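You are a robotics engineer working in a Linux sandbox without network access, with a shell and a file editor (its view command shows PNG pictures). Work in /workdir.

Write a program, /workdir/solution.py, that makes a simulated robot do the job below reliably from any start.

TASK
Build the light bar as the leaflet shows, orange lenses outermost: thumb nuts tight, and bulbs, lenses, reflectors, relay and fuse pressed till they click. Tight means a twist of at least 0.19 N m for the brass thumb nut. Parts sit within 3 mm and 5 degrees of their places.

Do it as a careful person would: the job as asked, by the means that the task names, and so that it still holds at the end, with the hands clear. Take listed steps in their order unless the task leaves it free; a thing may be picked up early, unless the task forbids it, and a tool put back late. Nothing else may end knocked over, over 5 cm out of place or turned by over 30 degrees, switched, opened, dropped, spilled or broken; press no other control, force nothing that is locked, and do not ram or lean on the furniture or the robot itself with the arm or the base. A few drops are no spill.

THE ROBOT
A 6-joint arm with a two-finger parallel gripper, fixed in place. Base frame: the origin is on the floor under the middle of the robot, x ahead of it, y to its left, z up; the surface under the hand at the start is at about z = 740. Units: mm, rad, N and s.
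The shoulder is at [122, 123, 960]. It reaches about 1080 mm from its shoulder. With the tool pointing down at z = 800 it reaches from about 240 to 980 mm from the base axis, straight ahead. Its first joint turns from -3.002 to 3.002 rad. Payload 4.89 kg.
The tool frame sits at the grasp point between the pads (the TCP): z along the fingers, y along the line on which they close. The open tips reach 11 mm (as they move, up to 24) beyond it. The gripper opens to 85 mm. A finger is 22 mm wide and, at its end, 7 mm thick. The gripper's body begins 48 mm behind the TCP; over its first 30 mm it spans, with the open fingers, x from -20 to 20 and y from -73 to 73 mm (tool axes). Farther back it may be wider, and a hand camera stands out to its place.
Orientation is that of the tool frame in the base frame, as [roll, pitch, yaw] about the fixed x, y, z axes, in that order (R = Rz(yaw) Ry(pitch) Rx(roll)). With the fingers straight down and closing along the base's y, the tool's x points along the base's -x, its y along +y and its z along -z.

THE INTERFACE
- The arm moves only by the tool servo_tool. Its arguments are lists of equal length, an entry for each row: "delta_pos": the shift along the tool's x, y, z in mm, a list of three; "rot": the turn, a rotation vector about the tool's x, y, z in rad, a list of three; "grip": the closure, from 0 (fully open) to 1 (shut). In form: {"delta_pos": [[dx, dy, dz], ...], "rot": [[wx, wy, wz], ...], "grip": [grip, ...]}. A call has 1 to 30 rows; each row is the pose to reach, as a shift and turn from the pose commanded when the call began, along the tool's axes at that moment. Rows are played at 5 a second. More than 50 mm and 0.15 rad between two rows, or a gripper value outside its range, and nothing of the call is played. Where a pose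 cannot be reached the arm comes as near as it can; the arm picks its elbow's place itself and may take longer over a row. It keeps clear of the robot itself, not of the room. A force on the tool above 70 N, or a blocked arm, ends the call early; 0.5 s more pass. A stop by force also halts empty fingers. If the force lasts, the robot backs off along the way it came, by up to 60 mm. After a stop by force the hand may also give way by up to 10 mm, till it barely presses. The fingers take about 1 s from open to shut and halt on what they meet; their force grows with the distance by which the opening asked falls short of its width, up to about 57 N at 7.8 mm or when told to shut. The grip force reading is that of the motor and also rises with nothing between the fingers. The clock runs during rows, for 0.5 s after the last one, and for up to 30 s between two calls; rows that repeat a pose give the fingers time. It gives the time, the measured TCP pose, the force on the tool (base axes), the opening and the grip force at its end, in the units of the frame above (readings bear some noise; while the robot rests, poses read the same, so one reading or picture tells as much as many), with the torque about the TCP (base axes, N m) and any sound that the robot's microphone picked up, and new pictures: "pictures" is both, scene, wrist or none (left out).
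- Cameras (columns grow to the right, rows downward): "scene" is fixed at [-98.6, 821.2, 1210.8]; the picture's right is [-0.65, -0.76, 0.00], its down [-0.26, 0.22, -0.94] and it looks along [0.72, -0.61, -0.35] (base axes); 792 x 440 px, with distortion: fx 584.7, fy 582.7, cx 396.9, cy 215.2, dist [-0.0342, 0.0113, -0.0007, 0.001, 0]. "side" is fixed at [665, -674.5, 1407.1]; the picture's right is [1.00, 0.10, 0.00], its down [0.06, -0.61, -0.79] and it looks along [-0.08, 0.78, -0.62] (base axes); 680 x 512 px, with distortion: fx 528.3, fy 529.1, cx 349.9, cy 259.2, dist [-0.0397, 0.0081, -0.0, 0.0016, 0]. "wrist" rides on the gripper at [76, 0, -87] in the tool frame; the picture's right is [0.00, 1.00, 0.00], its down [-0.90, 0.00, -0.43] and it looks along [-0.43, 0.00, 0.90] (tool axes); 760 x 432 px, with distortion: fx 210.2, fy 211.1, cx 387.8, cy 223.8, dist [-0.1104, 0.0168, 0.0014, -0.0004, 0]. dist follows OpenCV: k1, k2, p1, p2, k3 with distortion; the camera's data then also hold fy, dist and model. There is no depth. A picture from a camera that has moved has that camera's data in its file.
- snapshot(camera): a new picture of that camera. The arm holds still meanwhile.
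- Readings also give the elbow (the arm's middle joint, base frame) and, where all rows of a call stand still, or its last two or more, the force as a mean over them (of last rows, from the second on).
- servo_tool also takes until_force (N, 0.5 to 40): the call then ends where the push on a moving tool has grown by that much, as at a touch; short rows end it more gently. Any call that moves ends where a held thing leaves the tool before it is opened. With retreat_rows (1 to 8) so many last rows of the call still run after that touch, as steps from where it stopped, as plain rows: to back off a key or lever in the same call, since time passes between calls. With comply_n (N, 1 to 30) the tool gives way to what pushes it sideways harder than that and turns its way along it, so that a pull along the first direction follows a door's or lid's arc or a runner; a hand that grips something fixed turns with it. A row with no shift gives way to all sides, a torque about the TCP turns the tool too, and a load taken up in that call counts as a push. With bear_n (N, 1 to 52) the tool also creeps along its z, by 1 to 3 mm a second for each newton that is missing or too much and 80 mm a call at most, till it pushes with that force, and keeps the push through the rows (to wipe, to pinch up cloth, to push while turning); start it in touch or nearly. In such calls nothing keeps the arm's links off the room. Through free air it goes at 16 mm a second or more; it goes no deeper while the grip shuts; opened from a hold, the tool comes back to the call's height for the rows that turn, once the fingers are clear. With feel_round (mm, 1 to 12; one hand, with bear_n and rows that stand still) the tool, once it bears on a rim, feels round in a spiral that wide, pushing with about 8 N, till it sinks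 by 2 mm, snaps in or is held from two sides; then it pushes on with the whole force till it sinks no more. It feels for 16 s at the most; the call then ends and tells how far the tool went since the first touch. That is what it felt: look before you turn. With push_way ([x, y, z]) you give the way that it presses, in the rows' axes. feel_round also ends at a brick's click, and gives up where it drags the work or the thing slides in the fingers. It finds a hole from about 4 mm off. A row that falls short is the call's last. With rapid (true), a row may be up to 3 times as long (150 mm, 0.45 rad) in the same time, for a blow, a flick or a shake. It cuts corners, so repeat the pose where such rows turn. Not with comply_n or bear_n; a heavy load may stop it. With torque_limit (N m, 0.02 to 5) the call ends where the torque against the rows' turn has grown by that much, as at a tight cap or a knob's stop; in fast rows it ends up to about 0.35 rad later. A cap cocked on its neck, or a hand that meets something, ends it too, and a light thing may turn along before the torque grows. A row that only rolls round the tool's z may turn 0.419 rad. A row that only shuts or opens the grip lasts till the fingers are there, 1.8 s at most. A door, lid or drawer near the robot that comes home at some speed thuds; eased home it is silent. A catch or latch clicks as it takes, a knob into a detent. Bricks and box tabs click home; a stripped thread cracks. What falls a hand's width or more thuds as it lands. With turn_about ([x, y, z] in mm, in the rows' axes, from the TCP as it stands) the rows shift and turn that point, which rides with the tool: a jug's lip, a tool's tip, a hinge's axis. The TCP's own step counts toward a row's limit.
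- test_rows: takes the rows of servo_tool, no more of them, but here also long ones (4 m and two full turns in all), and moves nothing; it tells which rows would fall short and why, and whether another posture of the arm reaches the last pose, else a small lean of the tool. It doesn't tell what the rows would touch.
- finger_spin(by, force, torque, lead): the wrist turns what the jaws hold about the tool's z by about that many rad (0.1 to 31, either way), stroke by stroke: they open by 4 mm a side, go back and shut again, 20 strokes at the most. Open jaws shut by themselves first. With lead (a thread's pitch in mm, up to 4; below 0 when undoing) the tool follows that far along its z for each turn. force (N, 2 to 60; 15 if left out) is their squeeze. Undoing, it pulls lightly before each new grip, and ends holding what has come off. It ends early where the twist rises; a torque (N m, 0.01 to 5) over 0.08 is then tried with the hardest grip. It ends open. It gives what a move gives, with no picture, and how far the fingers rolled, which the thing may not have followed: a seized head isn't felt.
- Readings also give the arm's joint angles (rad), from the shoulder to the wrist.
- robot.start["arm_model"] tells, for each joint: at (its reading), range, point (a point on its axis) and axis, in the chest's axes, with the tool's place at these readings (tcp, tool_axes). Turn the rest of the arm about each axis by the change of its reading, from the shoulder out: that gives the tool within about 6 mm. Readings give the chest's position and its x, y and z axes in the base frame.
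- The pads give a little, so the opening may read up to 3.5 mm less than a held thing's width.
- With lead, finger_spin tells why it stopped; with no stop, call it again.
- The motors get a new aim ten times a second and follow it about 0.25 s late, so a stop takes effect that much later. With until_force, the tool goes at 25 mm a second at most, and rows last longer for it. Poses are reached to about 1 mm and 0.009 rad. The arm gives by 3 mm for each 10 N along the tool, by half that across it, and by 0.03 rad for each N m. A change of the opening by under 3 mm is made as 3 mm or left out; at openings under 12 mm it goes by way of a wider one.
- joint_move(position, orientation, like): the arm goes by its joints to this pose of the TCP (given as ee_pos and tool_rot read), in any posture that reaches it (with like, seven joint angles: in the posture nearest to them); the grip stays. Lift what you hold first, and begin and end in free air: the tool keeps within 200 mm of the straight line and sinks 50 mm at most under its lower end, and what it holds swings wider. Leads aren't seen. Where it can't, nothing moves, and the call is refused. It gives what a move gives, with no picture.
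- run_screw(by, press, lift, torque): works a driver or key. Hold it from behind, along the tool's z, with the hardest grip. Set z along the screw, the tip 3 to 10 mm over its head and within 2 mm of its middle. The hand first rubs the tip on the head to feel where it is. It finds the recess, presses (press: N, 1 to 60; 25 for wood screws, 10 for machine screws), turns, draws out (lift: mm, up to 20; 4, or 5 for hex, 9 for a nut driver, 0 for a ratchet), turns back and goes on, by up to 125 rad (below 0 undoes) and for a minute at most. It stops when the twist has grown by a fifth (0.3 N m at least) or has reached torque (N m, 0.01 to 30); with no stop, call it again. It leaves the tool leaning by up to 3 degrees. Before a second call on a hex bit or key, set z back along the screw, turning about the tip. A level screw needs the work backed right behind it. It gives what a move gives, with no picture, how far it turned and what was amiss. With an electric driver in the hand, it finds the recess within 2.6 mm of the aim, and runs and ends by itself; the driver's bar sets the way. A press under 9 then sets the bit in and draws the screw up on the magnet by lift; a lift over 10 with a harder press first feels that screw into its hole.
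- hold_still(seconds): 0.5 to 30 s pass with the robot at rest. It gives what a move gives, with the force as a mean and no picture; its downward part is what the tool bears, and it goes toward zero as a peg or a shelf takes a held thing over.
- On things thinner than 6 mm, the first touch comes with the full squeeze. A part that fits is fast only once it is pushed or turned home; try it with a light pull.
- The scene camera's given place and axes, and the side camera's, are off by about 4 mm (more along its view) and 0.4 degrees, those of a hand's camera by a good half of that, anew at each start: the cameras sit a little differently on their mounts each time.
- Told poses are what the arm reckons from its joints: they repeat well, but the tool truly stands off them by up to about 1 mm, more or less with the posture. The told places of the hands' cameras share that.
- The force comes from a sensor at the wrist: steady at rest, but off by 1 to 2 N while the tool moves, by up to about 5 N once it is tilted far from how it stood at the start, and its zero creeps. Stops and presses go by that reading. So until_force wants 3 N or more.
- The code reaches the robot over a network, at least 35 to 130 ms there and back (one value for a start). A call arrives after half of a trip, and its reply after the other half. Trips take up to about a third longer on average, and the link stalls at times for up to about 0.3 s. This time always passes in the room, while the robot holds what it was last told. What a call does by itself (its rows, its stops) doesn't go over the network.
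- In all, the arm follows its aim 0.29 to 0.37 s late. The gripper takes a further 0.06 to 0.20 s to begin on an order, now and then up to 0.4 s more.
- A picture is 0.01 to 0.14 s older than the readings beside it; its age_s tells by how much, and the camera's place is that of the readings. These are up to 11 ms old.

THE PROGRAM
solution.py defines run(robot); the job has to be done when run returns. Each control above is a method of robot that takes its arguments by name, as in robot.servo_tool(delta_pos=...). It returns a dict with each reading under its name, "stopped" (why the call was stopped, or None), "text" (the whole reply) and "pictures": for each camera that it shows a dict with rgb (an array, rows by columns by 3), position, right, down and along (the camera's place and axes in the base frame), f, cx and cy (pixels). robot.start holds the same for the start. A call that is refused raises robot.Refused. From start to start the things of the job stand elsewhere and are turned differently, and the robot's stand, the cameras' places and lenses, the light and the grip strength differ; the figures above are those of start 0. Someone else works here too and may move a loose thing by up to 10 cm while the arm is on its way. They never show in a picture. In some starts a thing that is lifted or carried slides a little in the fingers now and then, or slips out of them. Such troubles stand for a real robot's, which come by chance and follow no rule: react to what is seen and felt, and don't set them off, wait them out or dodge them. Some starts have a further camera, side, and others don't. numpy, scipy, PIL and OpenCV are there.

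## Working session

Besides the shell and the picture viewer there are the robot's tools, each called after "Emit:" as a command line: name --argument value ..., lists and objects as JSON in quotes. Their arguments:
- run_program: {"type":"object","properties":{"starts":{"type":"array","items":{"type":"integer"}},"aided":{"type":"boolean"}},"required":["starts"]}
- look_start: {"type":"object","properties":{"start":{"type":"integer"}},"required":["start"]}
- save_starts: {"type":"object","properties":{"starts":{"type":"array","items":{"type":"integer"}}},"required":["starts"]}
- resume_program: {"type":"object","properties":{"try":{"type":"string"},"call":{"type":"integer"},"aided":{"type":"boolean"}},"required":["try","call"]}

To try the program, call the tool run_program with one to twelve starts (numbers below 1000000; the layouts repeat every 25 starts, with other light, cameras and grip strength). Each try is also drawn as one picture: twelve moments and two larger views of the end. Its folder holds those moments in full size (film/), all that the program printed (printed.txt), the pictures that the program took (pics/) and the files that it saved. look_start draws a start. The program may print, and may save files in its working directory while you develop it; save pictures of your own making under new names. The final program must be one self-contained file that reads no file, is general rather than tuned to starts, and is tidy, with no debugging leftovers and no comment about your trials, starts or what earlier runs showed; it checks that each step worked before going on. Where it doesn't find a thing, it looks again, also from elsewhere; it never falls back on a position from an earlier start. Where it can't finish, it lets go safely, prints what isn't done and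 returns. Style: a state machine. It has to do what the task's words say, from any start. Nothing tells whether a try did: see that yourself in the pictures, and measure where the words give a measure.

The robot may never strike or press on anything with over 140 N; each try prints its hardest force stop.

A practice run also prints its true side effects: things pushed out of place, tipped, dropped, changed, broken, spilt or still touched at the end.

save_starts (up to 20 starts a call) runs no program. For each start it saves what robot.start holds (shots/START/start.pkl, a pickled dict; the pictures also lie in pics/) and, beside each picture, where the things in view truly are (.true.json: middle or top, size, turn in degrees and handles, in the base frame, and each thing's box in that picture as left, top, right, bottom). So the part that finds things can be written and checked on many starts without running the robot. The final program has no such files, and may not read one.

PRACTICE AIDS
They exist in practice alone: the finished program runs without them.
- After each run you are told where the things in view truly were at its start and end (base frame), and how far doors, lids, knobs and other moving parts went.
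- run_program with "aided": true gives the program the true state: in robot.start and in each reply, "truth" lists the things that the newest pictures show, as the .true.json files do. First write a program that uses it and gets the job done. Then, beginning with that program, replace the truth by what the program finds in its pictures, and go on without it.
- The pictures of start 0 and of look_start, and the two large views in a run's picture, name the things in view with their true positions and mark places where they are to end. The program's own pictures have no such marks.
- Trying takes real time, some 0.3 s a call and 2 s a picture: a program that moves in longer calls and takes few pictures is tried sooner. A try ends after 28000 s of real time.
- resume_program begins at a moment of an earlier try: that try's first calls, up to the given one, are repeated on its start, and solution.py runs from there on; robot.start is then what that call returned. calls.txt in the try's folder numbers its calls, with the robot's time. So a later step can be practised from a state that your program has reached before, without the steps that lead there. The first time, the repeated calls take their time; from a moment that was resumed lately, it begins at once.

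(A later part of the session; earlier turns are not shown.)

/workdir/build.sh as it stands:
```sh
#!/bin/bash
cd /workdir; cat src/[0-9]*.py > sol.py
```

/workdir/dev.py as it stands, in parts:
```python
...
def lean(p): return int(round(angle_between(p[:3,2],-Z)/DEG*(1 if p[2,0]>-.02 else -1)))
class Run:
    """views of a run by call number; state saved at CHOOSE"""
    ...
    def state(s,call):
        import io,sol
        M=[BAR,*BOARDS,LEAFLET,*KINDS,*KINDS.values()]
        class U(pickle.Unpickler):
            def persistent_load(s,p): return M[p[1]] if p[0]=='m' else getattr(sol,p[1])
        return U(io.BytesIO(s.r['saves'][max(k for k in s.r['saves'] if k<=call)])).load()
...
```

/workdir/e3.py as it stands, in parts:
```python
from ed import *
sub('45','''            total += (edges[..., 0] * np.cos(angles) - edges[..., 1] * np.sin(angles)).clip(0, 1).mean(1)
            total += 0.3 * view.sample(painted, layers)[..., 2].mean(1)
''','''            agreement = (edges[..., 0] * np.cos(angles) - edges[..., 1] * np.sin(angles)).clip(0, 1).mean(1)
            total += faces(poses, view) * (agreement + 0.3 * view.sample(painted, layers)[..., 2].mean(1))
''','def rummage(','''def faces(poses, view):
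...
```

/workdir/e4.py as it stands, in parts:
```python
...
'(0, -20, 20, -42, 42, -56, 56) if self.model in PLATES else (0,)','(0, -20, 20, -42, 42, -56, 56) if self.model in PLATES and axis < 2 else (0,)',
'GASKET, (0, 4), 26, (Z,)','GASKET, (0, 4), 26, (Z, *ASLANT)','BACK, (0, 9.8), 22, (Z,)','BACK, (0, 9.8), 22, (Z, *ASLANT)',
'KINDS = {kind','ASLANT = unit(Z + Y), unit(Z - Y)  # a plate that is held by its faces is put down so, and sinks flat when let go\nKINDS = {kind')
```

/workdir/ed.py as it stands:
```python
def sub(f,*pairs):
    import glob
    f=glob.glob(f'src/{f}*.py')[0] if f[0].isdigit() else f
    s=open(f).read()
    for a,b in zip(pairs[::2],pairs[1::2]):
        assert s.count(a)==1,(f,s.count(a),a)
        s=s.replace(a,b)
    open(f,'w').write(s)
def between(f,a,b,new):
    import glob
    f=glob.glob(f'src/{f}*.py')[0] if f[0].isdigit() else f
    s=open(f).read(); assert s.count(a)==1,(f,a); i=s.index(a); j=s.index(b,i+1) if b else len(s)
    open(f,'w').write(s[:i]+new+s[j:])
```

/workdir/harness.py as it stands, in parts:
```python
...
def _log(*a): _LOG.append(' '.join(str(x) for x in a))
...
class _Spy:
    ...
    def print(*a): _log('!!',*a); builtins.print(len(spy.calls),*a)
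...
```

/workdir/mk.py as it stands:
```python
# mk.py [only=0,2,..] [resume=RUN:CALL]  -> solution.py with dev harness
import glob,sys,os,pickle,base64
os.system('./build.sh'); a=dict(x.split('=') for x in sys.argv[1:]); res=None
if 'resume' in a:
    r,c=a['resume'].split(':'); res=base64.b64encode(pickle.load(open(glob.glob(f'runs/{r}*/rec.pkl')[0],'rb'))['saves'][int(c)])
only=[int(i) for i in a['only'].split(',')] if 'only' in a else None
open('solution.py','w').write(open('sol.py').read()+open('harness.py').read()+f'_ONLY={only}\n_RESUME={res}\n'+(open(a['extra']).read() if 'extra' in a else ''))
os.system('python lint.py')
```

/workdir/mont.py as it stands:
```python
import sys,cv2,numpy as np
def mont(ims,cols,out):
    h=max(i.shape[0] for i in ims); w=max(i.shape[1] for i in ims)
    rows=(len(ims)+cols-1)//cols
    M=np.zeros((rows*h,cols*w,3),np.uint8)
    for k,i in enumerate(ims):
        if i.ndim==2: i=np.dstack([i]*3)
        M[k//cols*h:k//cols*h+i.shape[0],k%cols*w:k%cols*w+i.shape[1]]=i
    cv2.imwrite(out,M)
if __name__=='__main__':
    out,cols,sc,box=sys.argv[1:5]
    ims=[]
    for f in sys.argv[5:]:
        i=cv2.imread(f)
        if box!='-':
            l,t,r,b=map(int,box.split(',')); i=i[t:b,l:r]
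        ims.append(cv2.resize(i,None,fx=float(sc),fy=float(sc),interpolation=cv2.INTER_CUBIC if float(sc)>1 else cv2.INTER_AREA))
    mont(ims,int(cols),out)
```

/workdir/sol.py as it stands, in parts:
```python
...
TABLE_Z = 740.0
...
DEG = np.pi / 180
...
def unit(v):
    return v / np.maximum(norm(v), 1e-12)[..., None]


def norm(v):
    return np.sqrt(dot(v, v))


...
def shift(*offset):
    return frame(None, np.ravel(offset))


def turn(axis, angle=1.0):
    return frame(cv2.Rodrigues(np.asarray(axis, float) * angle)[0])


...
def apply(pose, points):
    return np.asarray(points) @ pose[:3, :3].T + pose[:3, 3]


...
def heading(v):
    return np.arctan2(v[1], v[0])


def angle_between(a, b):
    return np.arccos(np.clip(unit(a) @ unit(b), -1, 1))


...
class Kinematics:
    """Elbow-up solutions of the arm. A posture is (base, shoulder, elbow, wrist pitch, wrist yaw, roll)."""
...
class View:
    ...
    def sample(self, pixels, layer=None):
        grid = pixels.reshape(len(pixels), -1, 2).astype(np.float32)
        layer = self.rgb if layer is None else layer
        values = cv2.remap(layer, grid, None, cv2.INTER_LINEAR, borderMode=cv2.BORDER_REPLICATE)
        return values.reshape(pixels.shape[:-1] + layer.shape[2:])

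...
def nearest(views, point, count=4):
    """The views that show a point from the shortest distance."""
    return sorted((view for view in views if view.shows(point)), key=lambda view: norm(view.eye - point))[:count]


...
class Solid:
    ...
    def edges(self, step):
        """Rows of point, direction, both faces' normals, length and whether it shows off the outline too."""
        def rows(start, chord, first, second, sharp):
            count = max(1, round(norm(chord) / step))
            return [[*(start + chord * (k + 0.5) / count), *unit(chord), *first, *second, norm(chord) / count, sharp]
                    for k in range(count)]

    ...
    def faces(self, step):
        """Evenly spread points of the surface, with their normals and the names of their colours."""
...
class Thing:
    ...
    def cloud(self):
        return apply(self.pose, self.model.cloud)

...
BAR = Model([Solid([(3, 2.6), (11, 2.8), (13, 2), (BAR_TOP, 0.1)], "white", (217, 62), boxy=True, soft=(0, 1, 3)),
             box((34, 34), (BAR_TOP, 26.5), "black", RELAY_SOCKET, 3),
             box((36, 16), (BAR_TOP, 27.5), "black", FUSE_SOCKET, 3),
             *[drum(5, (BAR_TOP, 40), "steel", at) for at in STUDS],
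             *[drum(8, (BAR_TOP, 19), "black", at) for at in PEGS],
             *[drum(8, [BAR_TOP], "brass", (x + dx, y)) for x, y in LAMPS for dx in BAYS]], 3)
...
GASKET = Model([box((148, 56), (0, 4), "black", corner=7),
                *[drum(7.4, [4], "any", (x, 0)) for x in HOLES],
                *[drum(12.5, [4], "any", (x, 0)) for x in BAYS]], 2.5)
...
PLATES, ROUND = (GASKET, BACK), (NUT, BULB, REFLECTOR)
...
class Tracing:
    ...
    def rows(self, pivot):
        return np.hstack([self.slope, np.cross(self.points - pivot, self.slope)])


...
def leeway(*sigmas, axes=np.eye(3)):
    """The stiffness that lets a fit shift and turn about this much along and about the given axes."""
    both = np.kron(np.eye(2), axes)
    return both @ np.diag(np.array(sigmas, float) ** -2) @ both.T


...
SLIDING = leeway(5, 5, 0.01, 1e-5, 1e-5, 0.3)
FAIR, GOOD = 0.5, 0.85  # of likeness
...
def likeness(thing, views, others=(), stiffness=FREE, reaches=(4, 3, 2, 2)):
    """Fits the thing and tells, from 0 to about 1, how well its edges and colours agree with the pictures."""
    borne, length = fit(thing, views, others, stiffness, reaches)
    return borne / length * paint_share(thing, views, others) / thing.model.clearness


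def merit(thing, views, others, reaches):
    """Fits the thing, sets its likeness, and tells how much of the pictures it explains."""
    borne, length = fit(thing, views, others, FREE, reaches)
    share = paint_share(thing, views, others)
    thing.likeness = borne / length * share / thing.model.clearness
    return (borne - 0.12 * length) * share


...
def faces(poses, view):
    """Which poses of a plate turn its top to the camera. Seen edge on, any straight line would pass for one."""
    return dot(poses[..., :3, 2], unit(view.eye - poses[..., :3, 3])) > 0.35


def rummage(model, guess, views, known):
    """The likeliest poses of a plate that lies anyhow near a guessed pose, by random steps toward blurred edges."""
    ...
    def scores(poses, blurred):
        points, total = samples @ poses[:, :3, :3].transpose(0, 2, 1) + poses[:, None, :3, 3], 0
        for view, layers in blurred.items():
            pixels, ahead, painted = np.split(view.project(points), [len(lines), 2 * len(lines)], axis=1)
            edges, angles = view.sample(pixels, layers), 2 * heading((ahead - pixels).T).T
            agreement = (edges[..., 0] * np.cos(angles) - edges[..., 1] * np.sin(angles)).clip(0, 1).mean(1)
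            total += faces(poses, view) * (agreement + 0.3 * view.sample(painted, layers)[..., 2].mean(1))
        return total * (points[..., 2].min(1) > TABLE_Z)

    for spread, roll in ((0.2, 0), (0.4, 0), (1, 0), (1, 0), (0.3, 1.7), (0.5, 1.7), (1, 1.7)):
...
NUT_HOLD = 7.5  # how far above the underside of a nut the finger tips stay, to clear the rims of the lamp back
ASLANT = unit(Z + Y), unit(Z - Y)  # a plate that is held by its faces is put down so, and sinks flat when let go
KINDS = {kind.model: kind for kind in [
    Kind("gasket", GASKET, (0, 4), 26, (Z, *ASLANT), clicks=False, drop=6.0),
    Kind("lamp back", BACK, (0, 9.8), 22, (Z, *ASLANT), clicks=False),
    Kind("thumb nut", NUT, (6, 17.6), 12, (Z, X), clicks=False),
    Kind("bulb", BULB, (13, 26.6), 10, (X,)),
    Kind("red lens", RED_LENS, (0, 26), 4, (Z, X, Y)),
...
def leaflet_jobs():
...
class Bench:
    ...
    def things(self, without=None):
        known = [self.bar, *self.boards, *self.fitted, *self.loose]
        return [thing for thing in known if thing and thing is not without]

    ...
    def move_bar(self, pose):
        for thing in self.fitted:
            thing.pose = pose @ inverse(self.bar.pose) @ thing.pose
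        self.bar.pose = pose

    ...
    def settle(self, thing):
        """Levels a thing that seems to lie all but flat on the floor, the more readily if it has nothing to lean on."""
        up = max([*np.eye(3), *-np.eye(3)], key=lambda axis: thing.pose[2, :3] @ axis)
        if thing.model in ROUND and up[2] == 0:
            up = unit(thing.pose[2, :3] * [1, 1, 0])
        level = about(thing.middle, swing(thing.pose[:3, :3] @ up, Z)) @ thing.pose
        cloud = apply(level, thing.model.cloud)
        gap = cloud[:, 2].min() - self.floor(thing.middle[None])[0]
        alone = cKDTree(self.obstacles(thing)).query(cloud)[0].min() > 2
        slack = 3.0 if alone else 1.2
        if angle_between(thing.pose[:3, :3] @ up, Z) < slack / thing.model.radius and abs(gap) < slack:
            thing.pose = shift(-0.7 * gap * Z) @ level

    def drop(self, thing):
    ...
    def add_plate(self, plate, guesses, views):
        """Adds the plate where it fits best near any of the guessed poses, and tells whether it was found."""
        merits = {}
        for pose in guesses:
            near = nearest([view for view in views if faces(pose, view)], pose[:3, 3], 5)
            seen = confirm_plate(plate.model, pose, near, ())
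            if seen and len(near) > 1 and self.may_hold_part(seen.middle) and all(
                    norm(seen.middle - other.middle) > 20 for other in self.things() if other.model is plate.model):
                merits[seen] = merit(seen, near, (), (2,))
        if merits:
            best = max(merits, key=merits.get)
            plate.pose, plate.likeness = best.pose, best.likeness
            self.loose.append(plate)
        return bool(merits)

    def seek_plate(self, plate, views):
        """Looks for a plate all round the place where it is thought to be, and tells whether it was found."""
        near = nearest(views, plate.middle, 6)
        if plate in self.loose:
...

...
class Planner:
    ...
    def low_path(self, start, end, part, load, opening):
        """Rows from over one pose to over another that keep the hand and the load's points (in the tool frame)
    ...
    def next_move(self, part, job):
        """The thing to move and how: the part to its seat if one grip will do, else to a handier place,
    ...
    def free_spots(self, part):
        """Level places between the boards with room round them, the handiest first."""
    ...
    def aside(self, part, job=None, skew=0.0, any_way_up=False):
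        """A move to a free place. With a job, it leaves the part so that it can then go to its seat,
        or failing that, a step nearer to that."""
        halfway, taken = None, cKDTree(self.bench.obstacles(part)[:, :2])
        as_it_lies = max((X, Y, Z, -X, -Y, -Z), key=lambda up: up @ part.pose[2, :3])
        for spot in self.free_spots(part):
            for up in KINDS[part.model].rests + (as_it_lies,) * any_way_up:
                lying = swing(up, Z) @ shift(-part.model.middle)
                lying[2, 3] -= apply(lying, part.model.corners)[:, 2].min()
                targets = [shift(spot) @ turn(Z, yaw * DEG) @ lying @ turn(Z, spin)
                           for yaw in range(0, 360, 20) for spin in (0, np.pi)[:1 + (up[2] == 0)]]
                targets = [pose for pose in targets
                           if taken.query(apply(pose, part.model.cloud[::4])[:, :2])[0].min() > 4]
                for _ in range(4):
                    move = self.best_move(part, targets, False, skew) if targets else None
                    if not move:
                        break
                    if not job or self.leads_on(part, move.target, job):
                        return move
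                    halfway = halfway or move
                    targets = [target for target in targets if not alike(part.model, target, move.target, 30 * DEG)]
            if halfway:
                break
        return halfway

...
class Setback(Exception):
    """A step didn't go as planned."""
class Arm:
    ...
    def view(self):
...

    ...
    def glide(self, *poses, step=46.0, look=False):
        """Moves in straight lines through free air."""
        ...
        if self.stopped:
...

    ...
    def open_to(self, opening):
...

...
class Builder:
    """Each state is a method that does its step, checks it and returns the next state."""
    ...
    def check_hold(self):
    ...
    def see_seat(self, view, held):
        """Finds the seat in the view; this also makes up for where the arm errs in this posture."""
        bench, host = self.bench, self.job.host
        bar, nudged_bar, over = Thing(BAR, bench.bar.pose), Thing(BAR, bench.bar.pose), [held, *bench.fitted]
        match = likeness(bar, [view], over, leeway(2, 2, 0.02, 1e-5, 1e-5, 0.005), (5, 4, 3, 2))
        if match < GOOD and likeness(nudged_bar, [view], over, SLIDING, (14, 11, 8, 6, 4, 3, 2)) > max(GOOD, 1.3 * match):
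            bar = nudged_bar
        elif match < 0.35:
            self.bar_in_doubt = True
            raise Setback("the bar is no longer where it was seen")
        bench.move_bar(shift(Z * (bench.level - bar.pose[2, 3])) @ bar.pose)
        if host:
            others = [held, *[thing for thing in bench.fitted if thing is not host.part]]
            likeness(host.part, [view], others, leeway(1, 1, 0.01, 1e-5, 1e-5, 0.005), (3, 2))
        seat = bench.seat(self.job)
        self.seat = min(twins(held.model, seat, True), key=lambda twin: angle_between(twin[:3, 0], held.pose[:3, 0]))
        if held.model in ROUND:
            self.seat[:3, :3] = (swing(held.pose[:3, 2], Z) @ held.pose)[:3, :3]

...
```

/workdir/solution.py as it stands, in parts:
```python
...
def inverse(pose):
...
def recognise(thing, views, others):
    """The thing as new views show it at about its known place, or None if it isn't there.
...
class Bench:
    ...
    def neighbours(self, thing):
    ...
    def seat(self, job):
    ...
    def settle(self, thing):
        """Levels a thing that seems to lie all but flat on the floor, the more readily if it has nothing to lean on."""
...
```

```bash
cd /workdir && cat > t45.py <<'EOF'
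from dev import *
r=Run('050_start177'); b=r.state(53)[0]; P=Planner(Kinematics(r.r['start']),b); g=min(b.loose,key=lambda t:norm(t.middle-[690,420,760])); b.loose.remove(g)
V=[r[k] for k in range(50,101) if k in r.files]
best=[]
for tilt in (70,80,90,100):
  for dx in (3,8,13):
    pose=shift(g.pose[0,3]-6+dx,g.pose[1,3],782)@turn(Z,heading(g.pose[:3,0]))@turn(X,tilt*DEG*np.sign(g.pose[1,0])*-1)
    near=nearest([v for v in V if faces(pose,v)],pose[:3,3],5); th=Thing(GASKET,pose); best.append((merit(th,near,(),(9,7,5,3,2)),th,near))
m,th,near=max(best,key=lambda x:x[0]); print(m,th.likeness,th.middle,th.pose[:3,2],[round(float(unit(v.eye-th.middle)@th.pose[:3,2]),2) for v in nearest(V,th.middle,12)])
pickle.dump(th.pose,open('v/stand.pkl','wb'))
for pose in rummage(GASKET,g.pose,near[:3]+[r[54],r[56]],b.things()): print(apply(pose,GASKET.middle),pose[:3,2])
print(b.seek_plate(g,near[:3]+[r[54],r[56]]),g.middle,g.pose[:3,2],g.likeness)
if g in b.loose:
  job=leaflet_jobs()[0]; t=time.time(); p,m=P.next_move(g,job); print(m and (m.cost,m.width,m.opening,m.final,lean(m.pose@m.grip),lean(m.target@m.grip),m.target[:3,2],m.target[:3,3]),time.time()-t)
EOF
OMP_NUM_THREADS=1 python t45.py
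```

```text
1125.8335261572408 0.889118515186893 [693.   418.51 782.06] [-1.   -0.    0.07] [0.12, 0.22, 0.73, -0.14, 0.36, 0.35, -0.21, 0.02, 0.52, 0.76, 0.26, 0.75]
[679.51 410.39 778.68] [0.45 0.2  0.87]
[676.49 425.34 780.66] [0.32 0.3  0.9 ]
[681.3  409.07 769.88] [0.43 0.07 0.9 ]
[677.55 418.21 784.89] [0.44 0.33 0.84]
[687.98 418.55 776.88] [-0.93 -0.05  0.35]
[688.32 416.05 775.64] [-0.94 -0.07  0.33]
[686.32 419.3  778.82] [-0.93 -0.04  0.37]
False [690.19 420.72 755.96] [ 0. -0.  1.] 1.1997904168216933
```

```bash
cd /workdir && cat > e5.py <<'EOF'
from ed import *
sub('45','''            agreement = (edges[..., 0] * np.cos(angles) - edges[..., 1] * np.sin(angles)).clip(0, 1).mean(1)
            total += faces(poses, view) * (agreement + 0.3 * view.sample(painted, layers)[..., 2].mean(1))
        return total * (points[..., 2].min(1) > TABLE_Z)
''','''            total += (edges[..., 0] * np.cos(angles) - edges[..., 1] * np.sin(angles)).clip(0, 1).mean(1)
            total += 0.3 * view.sample(painted, layers)[..., 2].mean(1)
        return total * (points[..., 2].min(1) > TABLE_Z) * (sum(faces(poses, view) for view in views) > 1)
''')
between('80','        bar, nudged_bar','        bench.move_bar(shift(Z','''        bar, moved, over = Thing(BAR, bench.bar.pose), Thing(BAR, bench.bar.pose), [held, *bench.fitted]
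        match = likeness(bar, [view], over, leeway(2, 2, 0.02, 1e-5, 1e-5, 0.005), (5, 4, 3, 2))
        if match < GOOD and likeness(moved, [view], over, SLIDING, (14, 11, 8, 6, 4, 3, 2)) > max(GOOD, 1.3 * match):
            bar = moved
        elif match < 0.35:
            self.bar_in_doubt = True
            raise Setback("the bar is no longer where it was seen")
''')
EOF
python e5.py; ./build.sh; python lint.py; (OMP_NUM_THREADS=1 python t43.py > v/a.txt 2>&1 &  OMP_NUM_THREADS=1 python t45.py > v/b.txt 2>&1; wait); cat v/a.txt v/b.txt
```

```text
unknown attrs set()
unused [] [] long lines 0
177a True [684.29 417.34 764.85] 1.06
177b True [683.8  417.21 764.83] 1.08
189a True [810.03 331.93 781.12] 1.31
189b True [809.65 332.63 780.4 ] 1.32
189c True [809.95 332.21 781.05] 1.37
1125.8335261572408 0.889118515186893 [693.   418.51 782.06] [-1.   -0.    0.07] [0.12, 0.22, 0.73, -0.14, 0.36, 0.35, -0.21, 0.02, 0.52, 0.76, 0.26, 0.75]
[701.96 415.6  761.06] [ 0.72 -0.04  0.69]
[677.32 424.62 780.3 ] [0.37 0.28 0.89]
[693.63 412.23 762.09] [0.78 0.12 0.62]
[696.18 416.9  802.36] [ 0.65 -0.01  0.76]
[693.2  418.23 782.49] [-1.   -0.01  0.06]
[693.17 418.72 781.41] [-1.   -0.    0.07]
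[693.62 418.43 780.55] [-1.    0.    0.06]
True [693.03 418.48 782.09] [-1.   -0.    0.07] 0.8713367035216213
(np.float64(2.8985304297875354), np.float64(4.0), np.float64(20.0), False, 4, 45, array([-0.61, -0.35,  0.71]), array([525.28, 340.02, 759.46])) 21.799362659454346
```

```bash
cd /workdir && cat > e6.py <<'EOF'
from ed import *
sub('55','26, (Z, *ASLANT)','26, (Z,)','22, (Z, *ASLANT)','22, (Z,)','ASLANT = unit(Z + Y), unit(Z - Y)  # a plate that is held by its faces is put down so, and sinks flat when let go\n','')
sub('65','''        for spot in self.free_spots(part):
            for up in KINDS[part.model].rests + (as_it_lies,) * any_way_up:
''','''        rests = KINDS[part.model].rests + (as_it_lies,) * any_way_up
        if part.model in PLATES and as_it_lies[2] == 0:
            rests = (Z, unit(Z + as_it_lies))  # held by its faces, it is put down aslant and sinks flat when let go
        for spot in self.free_spots(part):
            for up in rests:
''')
EOF
python e6.py; ./build.sh; OMP_NUM_THREADS=1 python t45.py | tail -1; cat > x_slip.py <<'EOF'
# practice only: opens the fingers once for each plate, on the way or over the seat, to try the recovery
_ins=Builder.insert; _carry=Builder.carry; _plan={}
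def _draw(self):
    if self.job not in _plan:
        rng=np.random.default_rng(int(abs(self.bench.bar.pose[0,3])*1000)+len(_plan)); _plan[self.job]=(rng.choice(_MODES),rng)
    return _plan[self.job]
def _drop(self):
    arm=self.arm; _plan[self.job]=('done',None); arm.open_to(self.move.width+10); arm.glide(shift(12*Z)@arm.aim); arm.open_to(0); self.check_hold()
def _insert(self):
    mode,rng=_draw(self)
    if mode=='seat':
        d=[*rng.normal(0,_OFF,2),0]; _log('   TEST DROP seat',np.array(d)); self.arm.glide(shift(d)@self.arm.aim); self.bar_in_doubt=True; _drop(self)
    return _ins(self)
def _carry2(self,target):
    mode,rng=_draw(self)
    if mode=='way' and self.move.final:
        arm=self.arm; rows=self.planner.low_path(arm.aim,target@self.move.grip,self.part,apply(self.in_hand,self.part.model.cloud[::3]),arm.opening)
        if rows:
            k=rng.integers(2,len(rows)); _log('   TEST DROP way',k,len(rows)); arm.glide(*rows[:k],step=22); _drop(self)
    return _carry(self,target)
Builder.insert=_insert; Builder.carry=_carry2; _MODES=['seat','way']; _OFF=2.0
EOF
python mk.py only=0,1,2,3 extra=x_slip.py
```

```text
(np.float64(2.8985304297875354), np.float64(4.0), np.float64(20.0), False, 4, 45, array([-0.61, -0.35,  0.71]), array([525.28, 340.02, 759.46])) 28.452683687210083
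unknown attrs set()
unused [] [] long lines 0
```

Emit:
run_program --starts '[189,177,186,187,190,191,193,197]' --aided true

```text
start 189: the program ran to its end; ended at 389 s after 138 calls; force stops 0; side effects: none; picture: runs/051_start189/film.png
truly, at the start (base frame, mm): white light bar middle [788.0, 222.0, 760.0], turned -87.0 degrees; black gasket middle [875.0, 565.0, 759.0], turned -90.0 degrees; grey lamp back middle [790.0, 565.0, 757.0], turned -90.0 degrees; black gasket middle [875.0, -135.0, 759.0], turned -90.0 degrees; grey lamp back middle [790.0, -135.0, 757.0], turned -90.0 degrees; brass thumb nut middle [600.0, 688.0, 752.0], turned 179.0 degrees; led bulb middle [618.0, 618.0, 756.0], turned -170.0 degrees; brass thumb nut middle [645.0, 559.0, 758.0], turned 43.0 degrees; led bulb middle [789.0, 679.0, 747.0], turned 97.0 degrees; orange lens middle [709.0, 638.0, 763.0], turned -90.0 degrees; red lens middle [709.0, 565.0, 763.0], turned -90.0 degrees; round reflector middle [709.0, 492.0, 754.0], turned -90.0 degrees; blue relay middle [641.0, 434.0, 754.0], turned -116.0 degrees; brass thumb nut middle [650.0, -82.0, 758.0], turned -163.0 degrees; led bulb middle [569.0, -130.0, 747.0], turned -161.0 degrees; brass thumb nut middle [591.0, 1.0, 749.0], turned 90.0 degrees
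truly, at the end (base frame, mm): white light bar middle [788.0, 222.0, 760.0], turned -87.0 degrees; black gasket middle [807.0, 364.0, 756.0], turned -87.0 degrees; grey lamp back middle [808.0, 364.0, 766.0], turned -87.0 degrees; black gasket middle [820.0, 83.0, 756.0], turned -87.0 degrees; grey lamp back middle [821.0, 84.0, 766.0], turned -87.0 degrees; brass thumb nut middle [600.0, 688.0, 752.0], turned 179.0 degrees; led bulb middle [618.0, 618.0, 756.0], turned -170.0 degrees; brass thumb nut middle [645.0, 559.0, 758.0], turned 43.0 degrees; led bulb middle [789.0, 679.0, 747.0], turned 97.0 degrees; orange lens middle [709.0, 638.0, 763.0], turned -90.0 degrees; red lens middle [709.0, 565.0, 763.0], turned -90.0 degrees; round reflector middle [709.0, 492.0, 754.0], turned -90.0 degrees; blue relay middle [641.0, 434.0, 754.0], turned -116.0 degrees; brass thumb nut middle [650.0, -82.0, 758.0], turned -163.0 degrees; led bulb middle [569.0, -130.0, 747.0], turned -161.0 degrees; brass thumb nut middle [591.0, 1.0, 749.0], turned 90.0 degrees
41 left gasket: the part has slipped out
69 right gasket: the part has slipped out
94 left lamp back: the part has slipped out
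123 right lamp back: the part has slipped out
138 The light bar is built.
done 4/4 calls 138 real 667

start 177: the program ran to its end; ended at 735 s after 250 calls; force stops 0; side effects: none; picture: runs/051_start177/film.png
truly, at the start (base frame, mm): white light bar middle [664.0, 277.0, 760.0], turned -88.0 degrees; black gasket middle [775.0, 615.0, 759.0], turned -90.0 degrees; grey lamp back middle [690.0, 615.0, 756.0], turned -90.0 degrees; black gasket middle [775.0, -85.0, 759.0], turned -90.0 degrees; grey lamp back middle [690.0, -85.0, 757.0], turned -90.0 degrees; brass thumb nut middle [519.0, 698.0, 758.0], turned 162.0 degrees; led bulb middle [525.0, 651.0, 756.0], turned 118.0 degrees; brass thumb nut middle [535.0, 609.0, 758.0], turned 1.0 degrees; led bulb middle [557.0, 708.0, 756.0], turned 108.0 degrees; orange lens middle [609.0, 688.0, 763.0], turned -90.0 degrees; red lens middle [609.0, 615.0, 763.0], turned -90.0 degrees; round reflector middle [609.0, 542.0, 754.0], turned -90.0 degrees; blue relay middle [456.0, 513.0, 754.0], turned -165.0 degrees; brass thumb nut middle [471.0, -165.0, 750.0], turned 179.0 degrees; led bulb middle [556.0, -152.0, 756.0], turned -6.0 degrees; brass thumb nut middle [447.0, -86.0, 749.0], turned 25.0 degrees
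truly, at the end (base frame, mm): white light bar middle [663.0, 277.0, 760.0], turned -88.0 degrees; black gasket middle [684.0, 418.0, 756.0], turned -88.0 degrees; grey lamp back middle [683.0, 418.0, 766.0], turned -88.0 degrees; black gasket middle [695.0, 138.0, 756.0], turned -88.0 degrees; grey lamp back middle [694.0, 138.0, 766.0], turned -88.0 degrees; brass thumb nut middle [519.0, 698.0, 758.0], turned 162.0 degrees; led bulb middle [525.0, 651.0, 756.0], turned 118.0 degrees; brass thumb nut middle [535.0, 609.0, 758.0], turned 1.0 degrees; led bulb middle [557.0, 708.0, 756.0], turned 108.0 degrees; orange lens middle [609.0, 688.0, 763.0], turned -90.0 degrees; red lens middle [609.0, 615.0, 763.0], turned -90.0 degrees; round reflector middle [609.0, 542.0, 754.0], turned -90.0 degrees; blue relay middle [456.0, 513.0, 754.0], turned -165.0 degrees; brass thumb nut middle [471.0, -165.0, 750.0], turned 179.0 degrees; led bulb middle [556.0, -152.0, 756.0], turned -6.0 degrees; brass thumb nut middle [447.0, -86.0, 749.0], turned 25.0 degrees
42 left gasket: the part has slipped out
71 right gasket: the part has slipped out
79 right gasket: no grip reaches the part
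127 right gasket: no grip reaches the part
195 left lamp back: the part has slipped out
234 right lamp back: the part has slipped out
250 The light bar is built.
done 4/4 calls 250 real 1516

start 186: the program ran to its end; ended at 611 s after 195 calls; force stops 0; side effects: none; picture: runs/051_start186/film.png
truly, at the start (base frame, mm): white light bar middle [755.0, 270.0, 760.0], turned -96.0 degrees; black gasket middle [825.0, 615.0, 759.0], turned -90.0 degrees; grey lamp back middle [740.0, 615.0, 756.0], turned -90.0 degrees; black gasket middle [823.0, -82.0, 759.0], turned -89.0 degrees; grey lamp back middle [738.0, -83.0, 756.0], turned -89.0 degrees; brass thumb nut middle [566.0, 686.0, 758.0], turned -151.0 degrees; led bulb middle [510.0, 716.0, 747.0], turned -158.0 degrees; brass thumb nut middle [593.0, 627.0, 758.0], turned -90.0 degrees; led bulb middle [551.0, 596.0, 763.0], turned -90.0 degrees; orange lens middle [659.0, 688.0, 763.0], turned -90.0 degrees; red lens middle [659.0, 615.0, 763.0], turned -90.0 degrees; round reflector middle [659.0, 542.0, 754.0], turned -90.0 degrees; blue relay middle [536.0, 542.0, 763.0], turned -173.0 degrees; brass thumb nut middle [540.0, -80.0, 758.0], turned -45.0 degrees; led bulb middle [539.0, -11.0, 756.0], turned 14.0 degrees; brass thumb nut middle [535.0, -173.0, 758.0], turned 163.0 degrees
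truly, at the end (base frame, mm): white light bar middle [755.0, 270.0, 760.0], turned -96.0 degrees; black gasket middle [796.0, 407.0, 756.0], turned -96.0 degrees; grey lamp back middle [740.0, 615.0, 757.0], turned -90.0 degrees; black gasket middle [823.0, -82.0, 759.0], turned -89.0 degrees; grey lamp back middle [738.0, -83.0, 756.0], turned -89.0 degrees; brass thumb nut middle [566.0, 686.0, 758.0], turned -151.0 degrees; led bulb middle [510.0, 716.0, 747.0], turned -158.0 degrees; brass thumb nut middle [593.0, 627.0, 758.0], turned -90.0 degrees; led bulb middle [551.0, 596.0, 763.0], turned -90.0 degrees; orange lens middle [659.0, 688.0, 763.0], turned -90.0 degrees; red lens middle [659.0, 615.0, 763.0], turned -90.0 degrees; round reflector middle [659.0, 542.0, 754.0], turned -90.0 degrees; blue relay middle [536.0, 542.0, 763.0], turned -173.0 degrees; brass thumb nut middle [540.0, -80.0, 758.0], turned -45.0 degrees; led bulb middle [539.0, -11.0, 756.0], turned 14.0 degrees; brass thumb nut middle [535.0, -173.0, 758.0], turned 163.0 degrees
45 left gasket: the part has slipped out
53 left gasket: no grip reaches the part
100 left gasket: no grip reaches the part
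147 left gasket: no grip reaches the part
194 left gasket: no grip reaches the part
195 Not done: left gasket, right gasket, left lamp back, right lamp back
done 0/4 calls 195 real 1714

start 187: the program ran to its end; ended at 380 s after 141 calls; force stops 0; side effects: none; picture: runs/051_start187/film.png
truly, at the start (base frame, mm): white light bar middle [687.0, 203.0, 760.0], turned -120.0 degrees; black gasket middle [825.0, 556.0, 759.0], turned -91.0 degrees; grey lamp back middle [740.0, 557.0, 756.0], turned -91.0 degrees; black gasket middle [825.0, -135.0, 759.0], turned -90.0 degrees; grey lamp back middle [740.0, -135.0, 757.0], turned -90.0 degrees; brass thumb nut middle [568.0, 657.0, 758.0], turned 66.0 degrees; led bulb middle [512.0, 507.0, 747.0], turned 165.0 degrees; brass thumb nut middle [593.0, 571.0, 758.0], turned -91.0 degrees; led bulb middle [554.0, 522.0, 756.0], turned -179.0 degrees; orange lens middle [660.0, 631.0, 763.0], turned -91.0 degrees; red lens middle [659.0, 558.0, 763.0], turned -91.0 degrees; round reflector middle [661.0, 497.0, 754.0], turned 90.0 degrees; blue relay middle [538.0, 471.0, 763.0], turned -179.0 degrees; brass thumb nut middle [628.0, -70.0, 758.0], turned -165.0 degrees; led bulb middle [610.0, -162.0, 756.0], turned 131.0 degrees; brass thumb nut middle [600.0, -309.0, 749.0], turned 149.0 degrees
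truly, at the end (base frame, mm): white light bar middle [687.0, 203.0, 760.0], turned -120.0 degrees; black gasket middle [780.0, 311.0, 756.0], turned -120.0 degrees; grey lamp back middle [780.0, 311.0, 766.0], turned -120.0 degrees; black gasket middle [640.0, 69.0, 756.0], turned 60.0 degrees; grey lamp back middle [639.0, 69.0, 766.0], turned 60.0 degrees; brass thumb nut middle [568.0, 657.0, 758.0], turned 66.0 degrees; led bulb middle [512.0, 507.0, 747.0], turned 165.0 degrees; brass thumb nut middle [593.0, 571.0, 758.0], turned -91.0 degrees; led bulb middle [554.0, 523.0, 756.0], turned 94.0 degrees; orange lens middle [660.0, 631.0, 763.0], turned -91.0 degrees; red lens middle [659.0, 558.0, 763.0], turned -91.0 degrees; round reflector middle [661.0, 497.0, 754.0], turned 90.0 degrees; blue relay middle [538.0, 471.0, 763.0], turned -179.0 degrees; brass thumb nut middle [628.0, -70.0, 758.0], turned -165.0 degrees; led bulb middle [610.0, -162.0, 756.0], turned 131.0 degrees; brass thumb nut middle [600.0, -309.0, 749.0], turned 149.0 degrees
46 left gasket: the part has slipped out
71 right gasket: the part has slipped out
100 left lamp back: the part has slipped out
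125 right lamp back: the part has slipped out
141 The light bar is built.
done 4/4 calls 141 real 634

start 190: the program ran to its end; ended at 465 s after 172 calls; force stops 0; side effects: none; picture: runs/051_start190/film.png
truly, at the start (base frame, mm): white light bar middle [659.0, 264.0, 760.0], turned -91.0 degrees; black gasket middle [784.0, 622.0, 759.0], turned -89.0 degrees; grey lamp back middle [699.0, 620.0, 756.0], turned -89.0 degrees; black gasket middle [781.0, -93.0, 759.0], turned -94.0 degrees; grey lamp back middle [696.0, -88.0, 757.0], turned -94.0 degrees; brass thumb nut middle [550.0, 690.0, 758.0], turned -89.0 degrees; led bulb middle [541.0, 482.0, 747.0], turned 44.0 degrees; brass thumb nut middle [552.0, 628.0, 758.0], turned -89.0 degrees; led bulb middle [514.0, 699.0, 756.0], turned -85.0 degrees; orange lens middle [616.0, 691.0, 763.0], turned -89.0 degrees; red lens middle [618.0, 618.0, 763.0], turned -89.0 degrees; round reflector middle [620.0, 545.0, 754.0], turned -89.0 degrees; blue relay middle [497.0, 568.0, 763.0], turned 151.0 degrees; brass thumb nut middle [463.0, -178.0, 752.0], turned 13.0 degrees; led bulb middle [718.0, -205.0, 747.0], turned -36.0 degrees; brass thumb nut middle [609.0, -20.0, 758.0], turned -28.0 degrees
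truly, at the end (base frame, mm): white light bar middle [659.0, 264.0, 760.0], turned -91.0 degrees; black gasket middle [688.0, 404.0, 756.0], turned -91.0 degrees; grey lamp back middle [688.0, 404.0, 766.0], turned -91.0 degrees; black gasket middle [682.0, 123.0, 756.0], turned -91.0 degrees; grey lamp back middle [682.0, 123.0, 766.0], turned 89.0 degrees; brass thumb nut middle [550.0, 690.0, 758.0], turned -89.0 degrees; led bulb middle [541.0, 482.0, 747.0], turned 44.0 degrees; brass thumb nut middle [552.0, 628.0, 758.0], turned -89.0 degrees; led bulb middle [516.0, 698.0, 756.0], turned -23.0 degrees; orange lens middle [616.0, 691.0, 763.0], turned -89.0 degrees; red lens middle [618.0, 618.0, 763.0], turned -89.0 degrees; round reflector middle [620.0, 545.0, 754.0], turned -89.0 degrees; blue relay middle [497.0, 568.0, 763.0], turned 151.0 degrees; brass thumb nut middle [463.0, -178.0, 752.0], turned 13.0 degrees; led bulb middle [718.0, -205.0, 747.0], turned -36.0 degrees; brass thumb nut middle [609.0, -20.0, 758.0], turned -28.0 degrees
46 left gasket: the part has slipped out
70 right gasket: the part has slipped out
92 left lamp back: the part has slipped out
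109 left lamp back: the part has slipped out
141 right lamp back: the part has slipped out
157 right lamp back: the part has slipped out
172 The light bar is built.
done 4/4 calls 172 real 723

start 191: the program ran to its end; ended at 443 s after 160 calls; force stops 0; side effects: none; picture: runs/051_start191/film.png
truly, at the start (base frame, mm): white light bar middle [714.0, 354.0, 760.0], turned -90.0 degrees; black gasket middle [825.0, 715.0, 759.0], turned -90.0 degrees; grey lamp back middle [740.0, 715.0, 757.0], turned -90.0 degrees; black gasket middle [825.0, 15.0, 759.0], turned -90.0 degrees; grey lamp back middle [740.0, 15.0, 757.0], turned -90.0 degrees; brass thumb nut middle [541.0, 832.0, 752.0], turned -180.0 degrees; led bulb middle [518.0, 745.0, 747.0], turned 165.0 degrees; brass thumb nut middle [589.0, 694.0, 758.0], turned 155.0 degrees; led bulb middle [572.0, 735.0, 756.0], turned 39.0 degrees; orange lens middle [621.0, 813.0, 763.0], turned 66.0 degrees; red lens middle [659.0, 715.0, 763.0], turned -90.0 degrees; round reflector middle [659.0, 642.0, 754.0], turned -90.0 degrees; blue relay middle [549.0, 645.0, 763.0], turned -158.0 degrees; brass thumb nut middle [590.0, 125.0, 750.0], turned -165.0 degrees; led bulb middle [525.0, 132.0, 747.0], turned 88.0 degrees; brass thumb nut middle [585.0, 48.0, 758.0], turned -103.0 degrees
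truly, at the end (base frame, mm): white light bar middle [714.0, 354.0, 760.0], turned -90.0 degrees; black gasket middle [740.0, 494.0, 756.0], turned -90.0 degrees; grey lamp back middle [740.0, 494.0, 766.0], turned -90.0 degrees; black gasket middle [738.0, 215.0, 756.0], turned 90.0 degrees; grey lamp back middle [739.0, 214.0, 766.0], turned 90.0 degrees; brass thumb nut middle [541.0, 832.0, 752.0], turned -180.0 degrees; led bulb middle [518.0, 745.0, 747.0], turned 165.0 degrees; brass thumb nut middle [589.0, 694.0, 758.0], turned 155.0 degrees; led bulb middle [573.0, 737.0, 756.0], turned 70.0 degrees; orange lens middle [621.0, 813.0, 763.0], turned 66.0 degrees; red lens middle [659.0, 715.0, 763.0], turned -90.0 degrees; round reflector middle [659.0, 642.0, 754.0], turned -90.0 degrees; blue relay middle [549.0, 645.0, 763.0], turned -162.0 degrees; brass thumb nut middle [590.0, 125.0, 750.0], turned -165.0 degrees; led bulb middle [525.0, 132.0, 747.0], turned 88.0 degrees; brass thumb nut middle [585.0, 48.0, 758.0], turned -103.0 degrees
45 left gasket: the part has slipped out
76 right gasket: the part has slipped out
108 left lamp back: the part has slipped out
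145 right lamp back: the part has slipped out
160 The light bar is built.
done 4/4 calls 160 real 717

start 193: the program ran to its end; ended at 516 s after 177 calls; force stops 0; side effects: none; picture: runs/051_start193/film.png
truly, at the start (base frame, mm): white light bar middle [678.0, 273.0, 760.0], turned -95.0 degrees; black gasket middle [782.0, 619.0, 759.0], turned -92.0 degrees; grey lamp back middle [697.0, 622.0, 757.0], turned -92.0 degrees; black gasket middle [781.0, -79.0, 759.0], turned -86.0 degrees; grey lamp back middle [704.0, -118.0, 756.0], turned -80.0 degrees; brass thumb nut middle [549.0, 507.0, 749.0], turned 45.0 degrees; led bulb middle [470.0, 602.0, 747.0], turned -176.0 degrees; brass thumb nut middle [550.0, 640.0, 758.0], turned -92.0 degrees; led bulb middle [479.0, 699.0, 747.0], turned 175.0 degrees; orange lens middle [565.0, 701.0, 763.0], turned -80.0 degrees; red lens middle [619.0, 633.0, 763.0], turned 168.0 degrees; round reflector middle [613.0, 552.0, 754.0], turned -92.0 degrees; blue relay middle [504.0, 552.0, 763.0], turned -168.0 degrees; brass thumb nut middle [525.0, -71.0, 759.0], turned 159.0 degrees; led bulb middle [541.0, -120.0, 756.0], turned -54.0 degrees; brass thumb nut middle [516.0, -183.0, 758.0], turned -176.0 degrees
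truly, at the end (base frame, mm): white light bar middle [678.0, 273.0, 760.0], turned -95.0 degrees; black gasket middle [718.0, 410.0, 756.0], turned -95.0 degrees; grey lamp back middle [717.0, 410.0, 766.0], turned 85.0 degrees; black gasket middle [691.0, 131.0, 756.0], turned 84.0 degrees; grey lamp back middle [691.0, 131.0, 766.0], turned 85.0 degrees; brass thumb nut middle [549.0, 507.0, 749.0], turned 45.0 degrees; led bulb middle [470.0, 602.0, 747.0], turned -176.0 degrees; brass thumb nut middle [550.0, 640.0, 758.0], turned -92.0 degrees; led bulb middle [479.0, 699.0, 747.0], turned 175.0 degrees; orange lens middle [565.0, 701.0, 763.0], turned -80.0 degrees; red lens middle [619.0, 633.0, 763.0], turned 168.0 degrees; round reflector middle [613.0, 552.0, 754.0], turned -92.0 degrees; blue relay middle [504.0, 552.0, 763.0], turned -178.0 degrees; brass thumb nut middle [525.0, -71.0, 759.0], turned 159.0 degrees; led bulb middle [541.0, -120.0, 756.0], turned -54.0 degrees; brass thumb nut middle [516.0, -183.0, 758.0], turned -176.0 degrees
42 left gasket: the part has slipped out
72 right gasket: the part has slipped out
100 left lamp back: the part has slipped out
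155 right lamp back: the part has slipped out
177 The light bar is built.
done 4/4 calls 177 real 784

start 197: the program ran to its end; ended at 368 s after 144 calls; force stops 0; side effects: none; picture: runs/051_start197/film.png
truly, at the start (base frame, mm): white light bar middle [648.0, 277.0, 760.0], turned 91.0 degrees; black gasket middle [775.0, 615.0, 759.0], turned -90.0 degrees; grey lamp back middle [690.0, 615.0, 756.0], turned -90.0 degrees; black gasket middle [775.0, -85.0, 759.0], turned -90.0 degrees; grey lamp back middle [690.0, -85.0, 756.0], turned -90.0 degrees; brass thumb nut middle [690.0, 724.0, 750.0], turned 0.0 degrees; led bulb middle [787.0, 731.0, 747.0], turned 101.0 degrees; brass thumb nut middle [543.0, 627.0, 758.0], turned -90.0 degrees; led bulb middle [465.0, 601.0, 747.0], turned -137.0 degrees; orange lens middle [609.0, 688.0, 763.0], turned -90.0 degrees; red lens middle [593.0, 605.0, 763.0], turned -96.0 degrees; round reflector middle [609.0, 542.0, 754.0], turned -90.0 degrees; blue relay middle [480.0, 520.0, 763.0], turned -143.0 degrees; brass thumb nut middle [553.0, -72.0, 758.0], turned 68.0 degrees; led bulb middle [495.0, -132.0, 756.0], turned -160.0 degrees; brass thumb nut middle [496.0, -17.0, 758.0], turned 115.0 degrees
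truly, at the end (base frame, mm): white light bar middle [648.0, 277.0, 760.0], turned 91.0 degrees; black gasket middle [620.0, 416.0, 756.0], turned -89.0 degrees; grey lamp back middle [620.0, 417.0, 766.0], turned -89.0 degrees; black gasket middle [625.0, 136.0, 756.0], turned -89.0 degrees; grey lamp back middle [625.0, 137.0, 766.0], turned -89.0 degrees; brass thumb nut middle [690.0, 724.0, 750.0], turned 0.0 degrees; led bulb middle [787.0, 731.0, 747.0], turned 101.0 degrees; brass thumb nut middle [543.0, 627.0, 758.0], turned -90.0 degrees; led bulb middle [465.0, 601.0, 747.0], turned -137.0 degrees; orange lens middle [609.0, 688.0, 763.0], turned -90.0 degrees; red lens middle [593.0, 605.0, 763.0], turned -96.0 degrees; round reflector middle [609.0, 542.0, 754.0], turned -90.0 degrees; blue relay middle [480.0, 520.0, 763.0], turned -143.0 degrees; brass thumb nut middle [553.0, -72.0, 758.0], turned 68.0 degrees; led bulb middle [494.0, -130.0, 756.0], turned 111.0 degrees; brass thumb nut middle [496.0, -17.0, 758.0], turned 115.0 degrees
45 left gasket: the part has slipped out
69 right gasket: the part has slipped out
100 left lamp back: the part has slipped out
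129 right lamp back: the part has slipped out
144 The light bar is built.
done 4/4 calls 144 real 520
```

```bash
cd /workdir && cp v/sol_046.py solution.py; cat > t46.py <<'EOF'
from dev import *
for name,calls in (('051_start186',(53,100,147)),('051_start177',(79,127))):
    r=Run(name)
    for c in calls:
        k=max(k for k in r.r['saves'] if k<c); b,jobs=r.state(k)[:2]; job=next(j for j in jobs if not j.done); seat=b.seat(job)
        g=min([t for t in b.loose if t.model is GASKET],key=lambda t:norm(t.middle-seat[:3,3])); V=[r[j] for j in range(k+1,c+1) if j in r.files]
        s=recognise(g,V,b.neighbours(g)); 
        if s: print(name,c,'raw',apply(inverse(seat),s.pose[:3,3]),s.pose[:3,2],round(s.likeness,2),end=' '); g.pose=s.pose; b.settle(g); print('settled',apply(inverse(seat),g.pose[:3,3]),g.pose[:3,2])
        else: print(name,c,b.seek_plate(g,V),apply(inverse(seat),g.pose[:3,3]),g.pose[:3,2])
EOF
OMP_NUM_THREADS=1 python t46.py; grep -h "TEST DROP" -A22 runs/051*/log.txt | grep "TEST DROP\|   part" | awk '/TEST/{m=$3;f=1;next} f{print m,$0;f=0}' | cut -c1-125 | sed 's/final=//; s/  */ /g' | awk '{print}' | head -30
```

```text
051_start186 53 raw [-0.89 -1.   -0.75] [-0.05  0.    1.  ] 1.19 settled [-0.89 -1.   -0.75] [-0.05  0.    1.  ]
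051_start186 100 raw [-0.61 -1.45 -0.32] [-0.03 -0.    1.  ] 1.31 settled [-0.61 -1.45 -0.32] [-0.03 -0.    1.  ]
051_start186 147 raw [-0.8  -0.98 -0.78] [-0.04 -0.    1.  ] 1.1 settled [-0.8  -0.98 -0.78] [-0.04 -0.    1.  ]
051_start177 79 raw [-0.19  0.04 -0.68] [-0.04  0.    1.  ] 1.18 settled [-0.19  0.04 -0.68] [-0.04  0.    1.  ]
051_start177 127 raw [-0.32 -0.03 -0.21] [-0.03 -0.    1.  ] 1.21 settled [-0.32 -0.03 -0.21] [-0.03 -0.    1.  ]
way part [713.54 477.58 758.33] z[ 0. -0.04 1. ] 1.34 move 2.5 True skew 0 lean 5,7 w56.0 open72 tip[19.31 0. 
way part [689.79 -68.53 755.6 ] z[0. 0. 1.] 1.18 move 1.8 True skew 0 lean 0,0 w56.0 open72 tip[0. 0. 0.8]
seat part [779.98 310.84 755.62] z[-0. 0. 1.] 1.49 move 2.8 True skew 0 lean 0,0 w56.0 open72 tip[0. 0. 0.54]
way part [733.24 -32.95 753.14] z[0.04 0.31 0.95] 1.39 move 2.9 True skew 0 lean 18,7 w56.0 open72 tip[0.08 0. 1.3
seat part [780.44 310.77 765. ] z[ 0. -0. 1.] 1.14 move 1.8 True skew 0 lean 0,0 w56.0 open72 tip[0. 0. 0.8]
way part [675.56 -10.23 758.83] z[ 0.15 -0.04 0.99] 1.01 move 1.9 True skew 0 lean 8,0 w56.0 open72 tip[0. 0. 1
way part [821.31 396.87 770.77] z[0.59 0.01 0.81] 1.39 move 7.6 True skew 0 lean 60,52 w56.0 open72 tip[61.12 0. 
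way part [855.79 -50.03 756.32] z[0. 0.03 1. ] 1.51 move 2.0 True skew 0 lean 5,7 w56.0 open72 tip[ 0.73 0. -3
way part [797.97 482.65 773.1 ] z[-0. 0.24 0.97] 1.14 move 2.2 True skew 0 lean 6,-7 w56.0 open72 tip[0.38 0. 
seat part [819.69 85.15 766.02] z[ 0.01 -0.01 1. ] 0.93 move 1.9 True skew 0 lean 0,0 w56.0 open72 tip[0. 0. 0.
seat part [687.34 403.89 756.08] z[ 0. -0. 1.] 1.34 move 2.8 True skew 0 lean 0,0 w56.0 open72 tip[0. 0. 0.62]
way part [738.19 -0.43 757.43] z[0.09 0.09 0.99] 1.00 move 2.0 True skew 0 lean 5,7 w56.0 open72 tip[-0.61 0. -2
seat part [681.9 123.41 765.51] z[ 0. -0. 1.] 1.17 move 1.8 True skew 0 lean 0,0 w56.0 open72 tip[0. 0. 0.8]
seat part [738.6 498.21 781.94] z[-0. -0. 1.] 1.42 move 2.0 True skew 0 lean -7,-7 w56.0 open72 tip[ 0.73 0. -3
way part [771.79 175.13 755.91] z[ 0. -0. 1.] 1.39 move 2.8 True skew 0 lean 0,0 w56.0 open72 tip[0. 0. 0.52]
seat part [738.6 213.89 765.28] z[0. 0. 1.] 1.21 move 1.8 True skew 0 lean 0,0 w56.0 open72 tip[0. 0. 0.8]
way part [727.12 442.03 775.63] z[-0.03 -0.26 0.97] 1.53 move 2.0 True skew 0 lean -7,7 w56.0 open72 tip[ 0.73 0. 
seat part [690.84 130.86 756.5 ] z[0. 0. 1.] 1.56 move 2.8 True skew 0 lean 0,0 w56.0 open72 tip[0. 0. 0.56]
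seat part [755.41 126.06 755.07] z[ 0.26 -0.03 0.96] 1.34 move 2.2 True skew 0 lean 15,0 w56.0 open72 tip[0. 0. 
seat part [625.06 136.15 756.41] z[-0. -0. 1.] 1.50 move 2.8 True skew 0 lean 0,0 w56.0 open72 tip[0. 0. 0.5]
way part [744.33 573.9 760.18] z[-0. -0.01 1. ] 1.20 move 3.2 True skew 0 lean -7,-7 w56.0 open72 tip[-47.32 
seat part [625.68 136.24 765.64] z[ 0. -0. 1.] 1.25 move 1.8 True skew 0 lean 0,0 w56.0 open72 tip[0. 0. 0.8]
seat part [620.25 416.23 765.67] z[-0. -0. 1.] 1.18 move 1.8 True skew 0 lean 0,0 w56.0 open72 tip[0. 0. 0.8]
```

```bash
cd /workdir && cat > e7.py <<'EOF'
from ed import *
sub('60','''        slack = 3.0 if alone else 1.2
        if angle_between(thing.pose[:3, :3] @ up, Z) < slack / thing.model.radius and abs(gap) < slack:
            thing.pose = shift(-0.7 * gap * Z) @ level
''','''        slack = 3.0 if alone else 2.0 if thing.model in PLATES else 1.2
        if np.abs(cloud - thing.cloud).max() < slack and abs(gap) < slack:
            thing.pose = shift(-min(0.7 * gap, gap) * Z) @ level
''','''best.pose, best.likeness
''','''best.pose, best.likeness
            self.settle(plate)
''')
EOF
python e7.py; ./build.sh; OMP_NUM_THREADS=1 python t46.py; sed -i "s/_MODES=\['seat','way'\]; _OFF=2.0/_MODES=['seat']; _OFF=2.0/; s/d=\[\*rng.normal(0,_OFF,2),0\]/d=[rng.choice([-1,1,1])*rng.uniform(2.3,4),rng.normal(0,2.5),0]/" x_slip.py; python mk.py only=0,1,2,3 extra=x_slip.py
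```

```text
051_start186 53 raw [-0.89 -1.   -0.75] [-0.05  0.    1.  ] 1.19 settled [-0.89 -1.1   0.01] [-0.  0.  1.]
051_start186 100 raw [-0.61 -1.45 -0.32] [-0.03 -0.    1.  ] 1.31 settled [-0.6  -1.52  0.01] [-0. -0.  1.]
051_start186 147 raw [-0.8  -0.98 -0.78] [-0.04 -0.    1.  ] 1.1 settled [-0.78 -1.04  0.01] [-0. -0.  1.]
051_start177 79 raw [-0.19  0.04 -0.68] [-0.04  0.    1.  ] 1.18 settled [-0.2  -0.05 -0.02] [-0.  0.  1.]
051_start177 127 raw [-0.32 -0.03 -0.21] [-0.03 -0.    1.  ] 1.21 settled [-0.32 -0.09 -0.02] [0. 0. 1.]
unknown attrs set()
unused [] [] long lines 0
```

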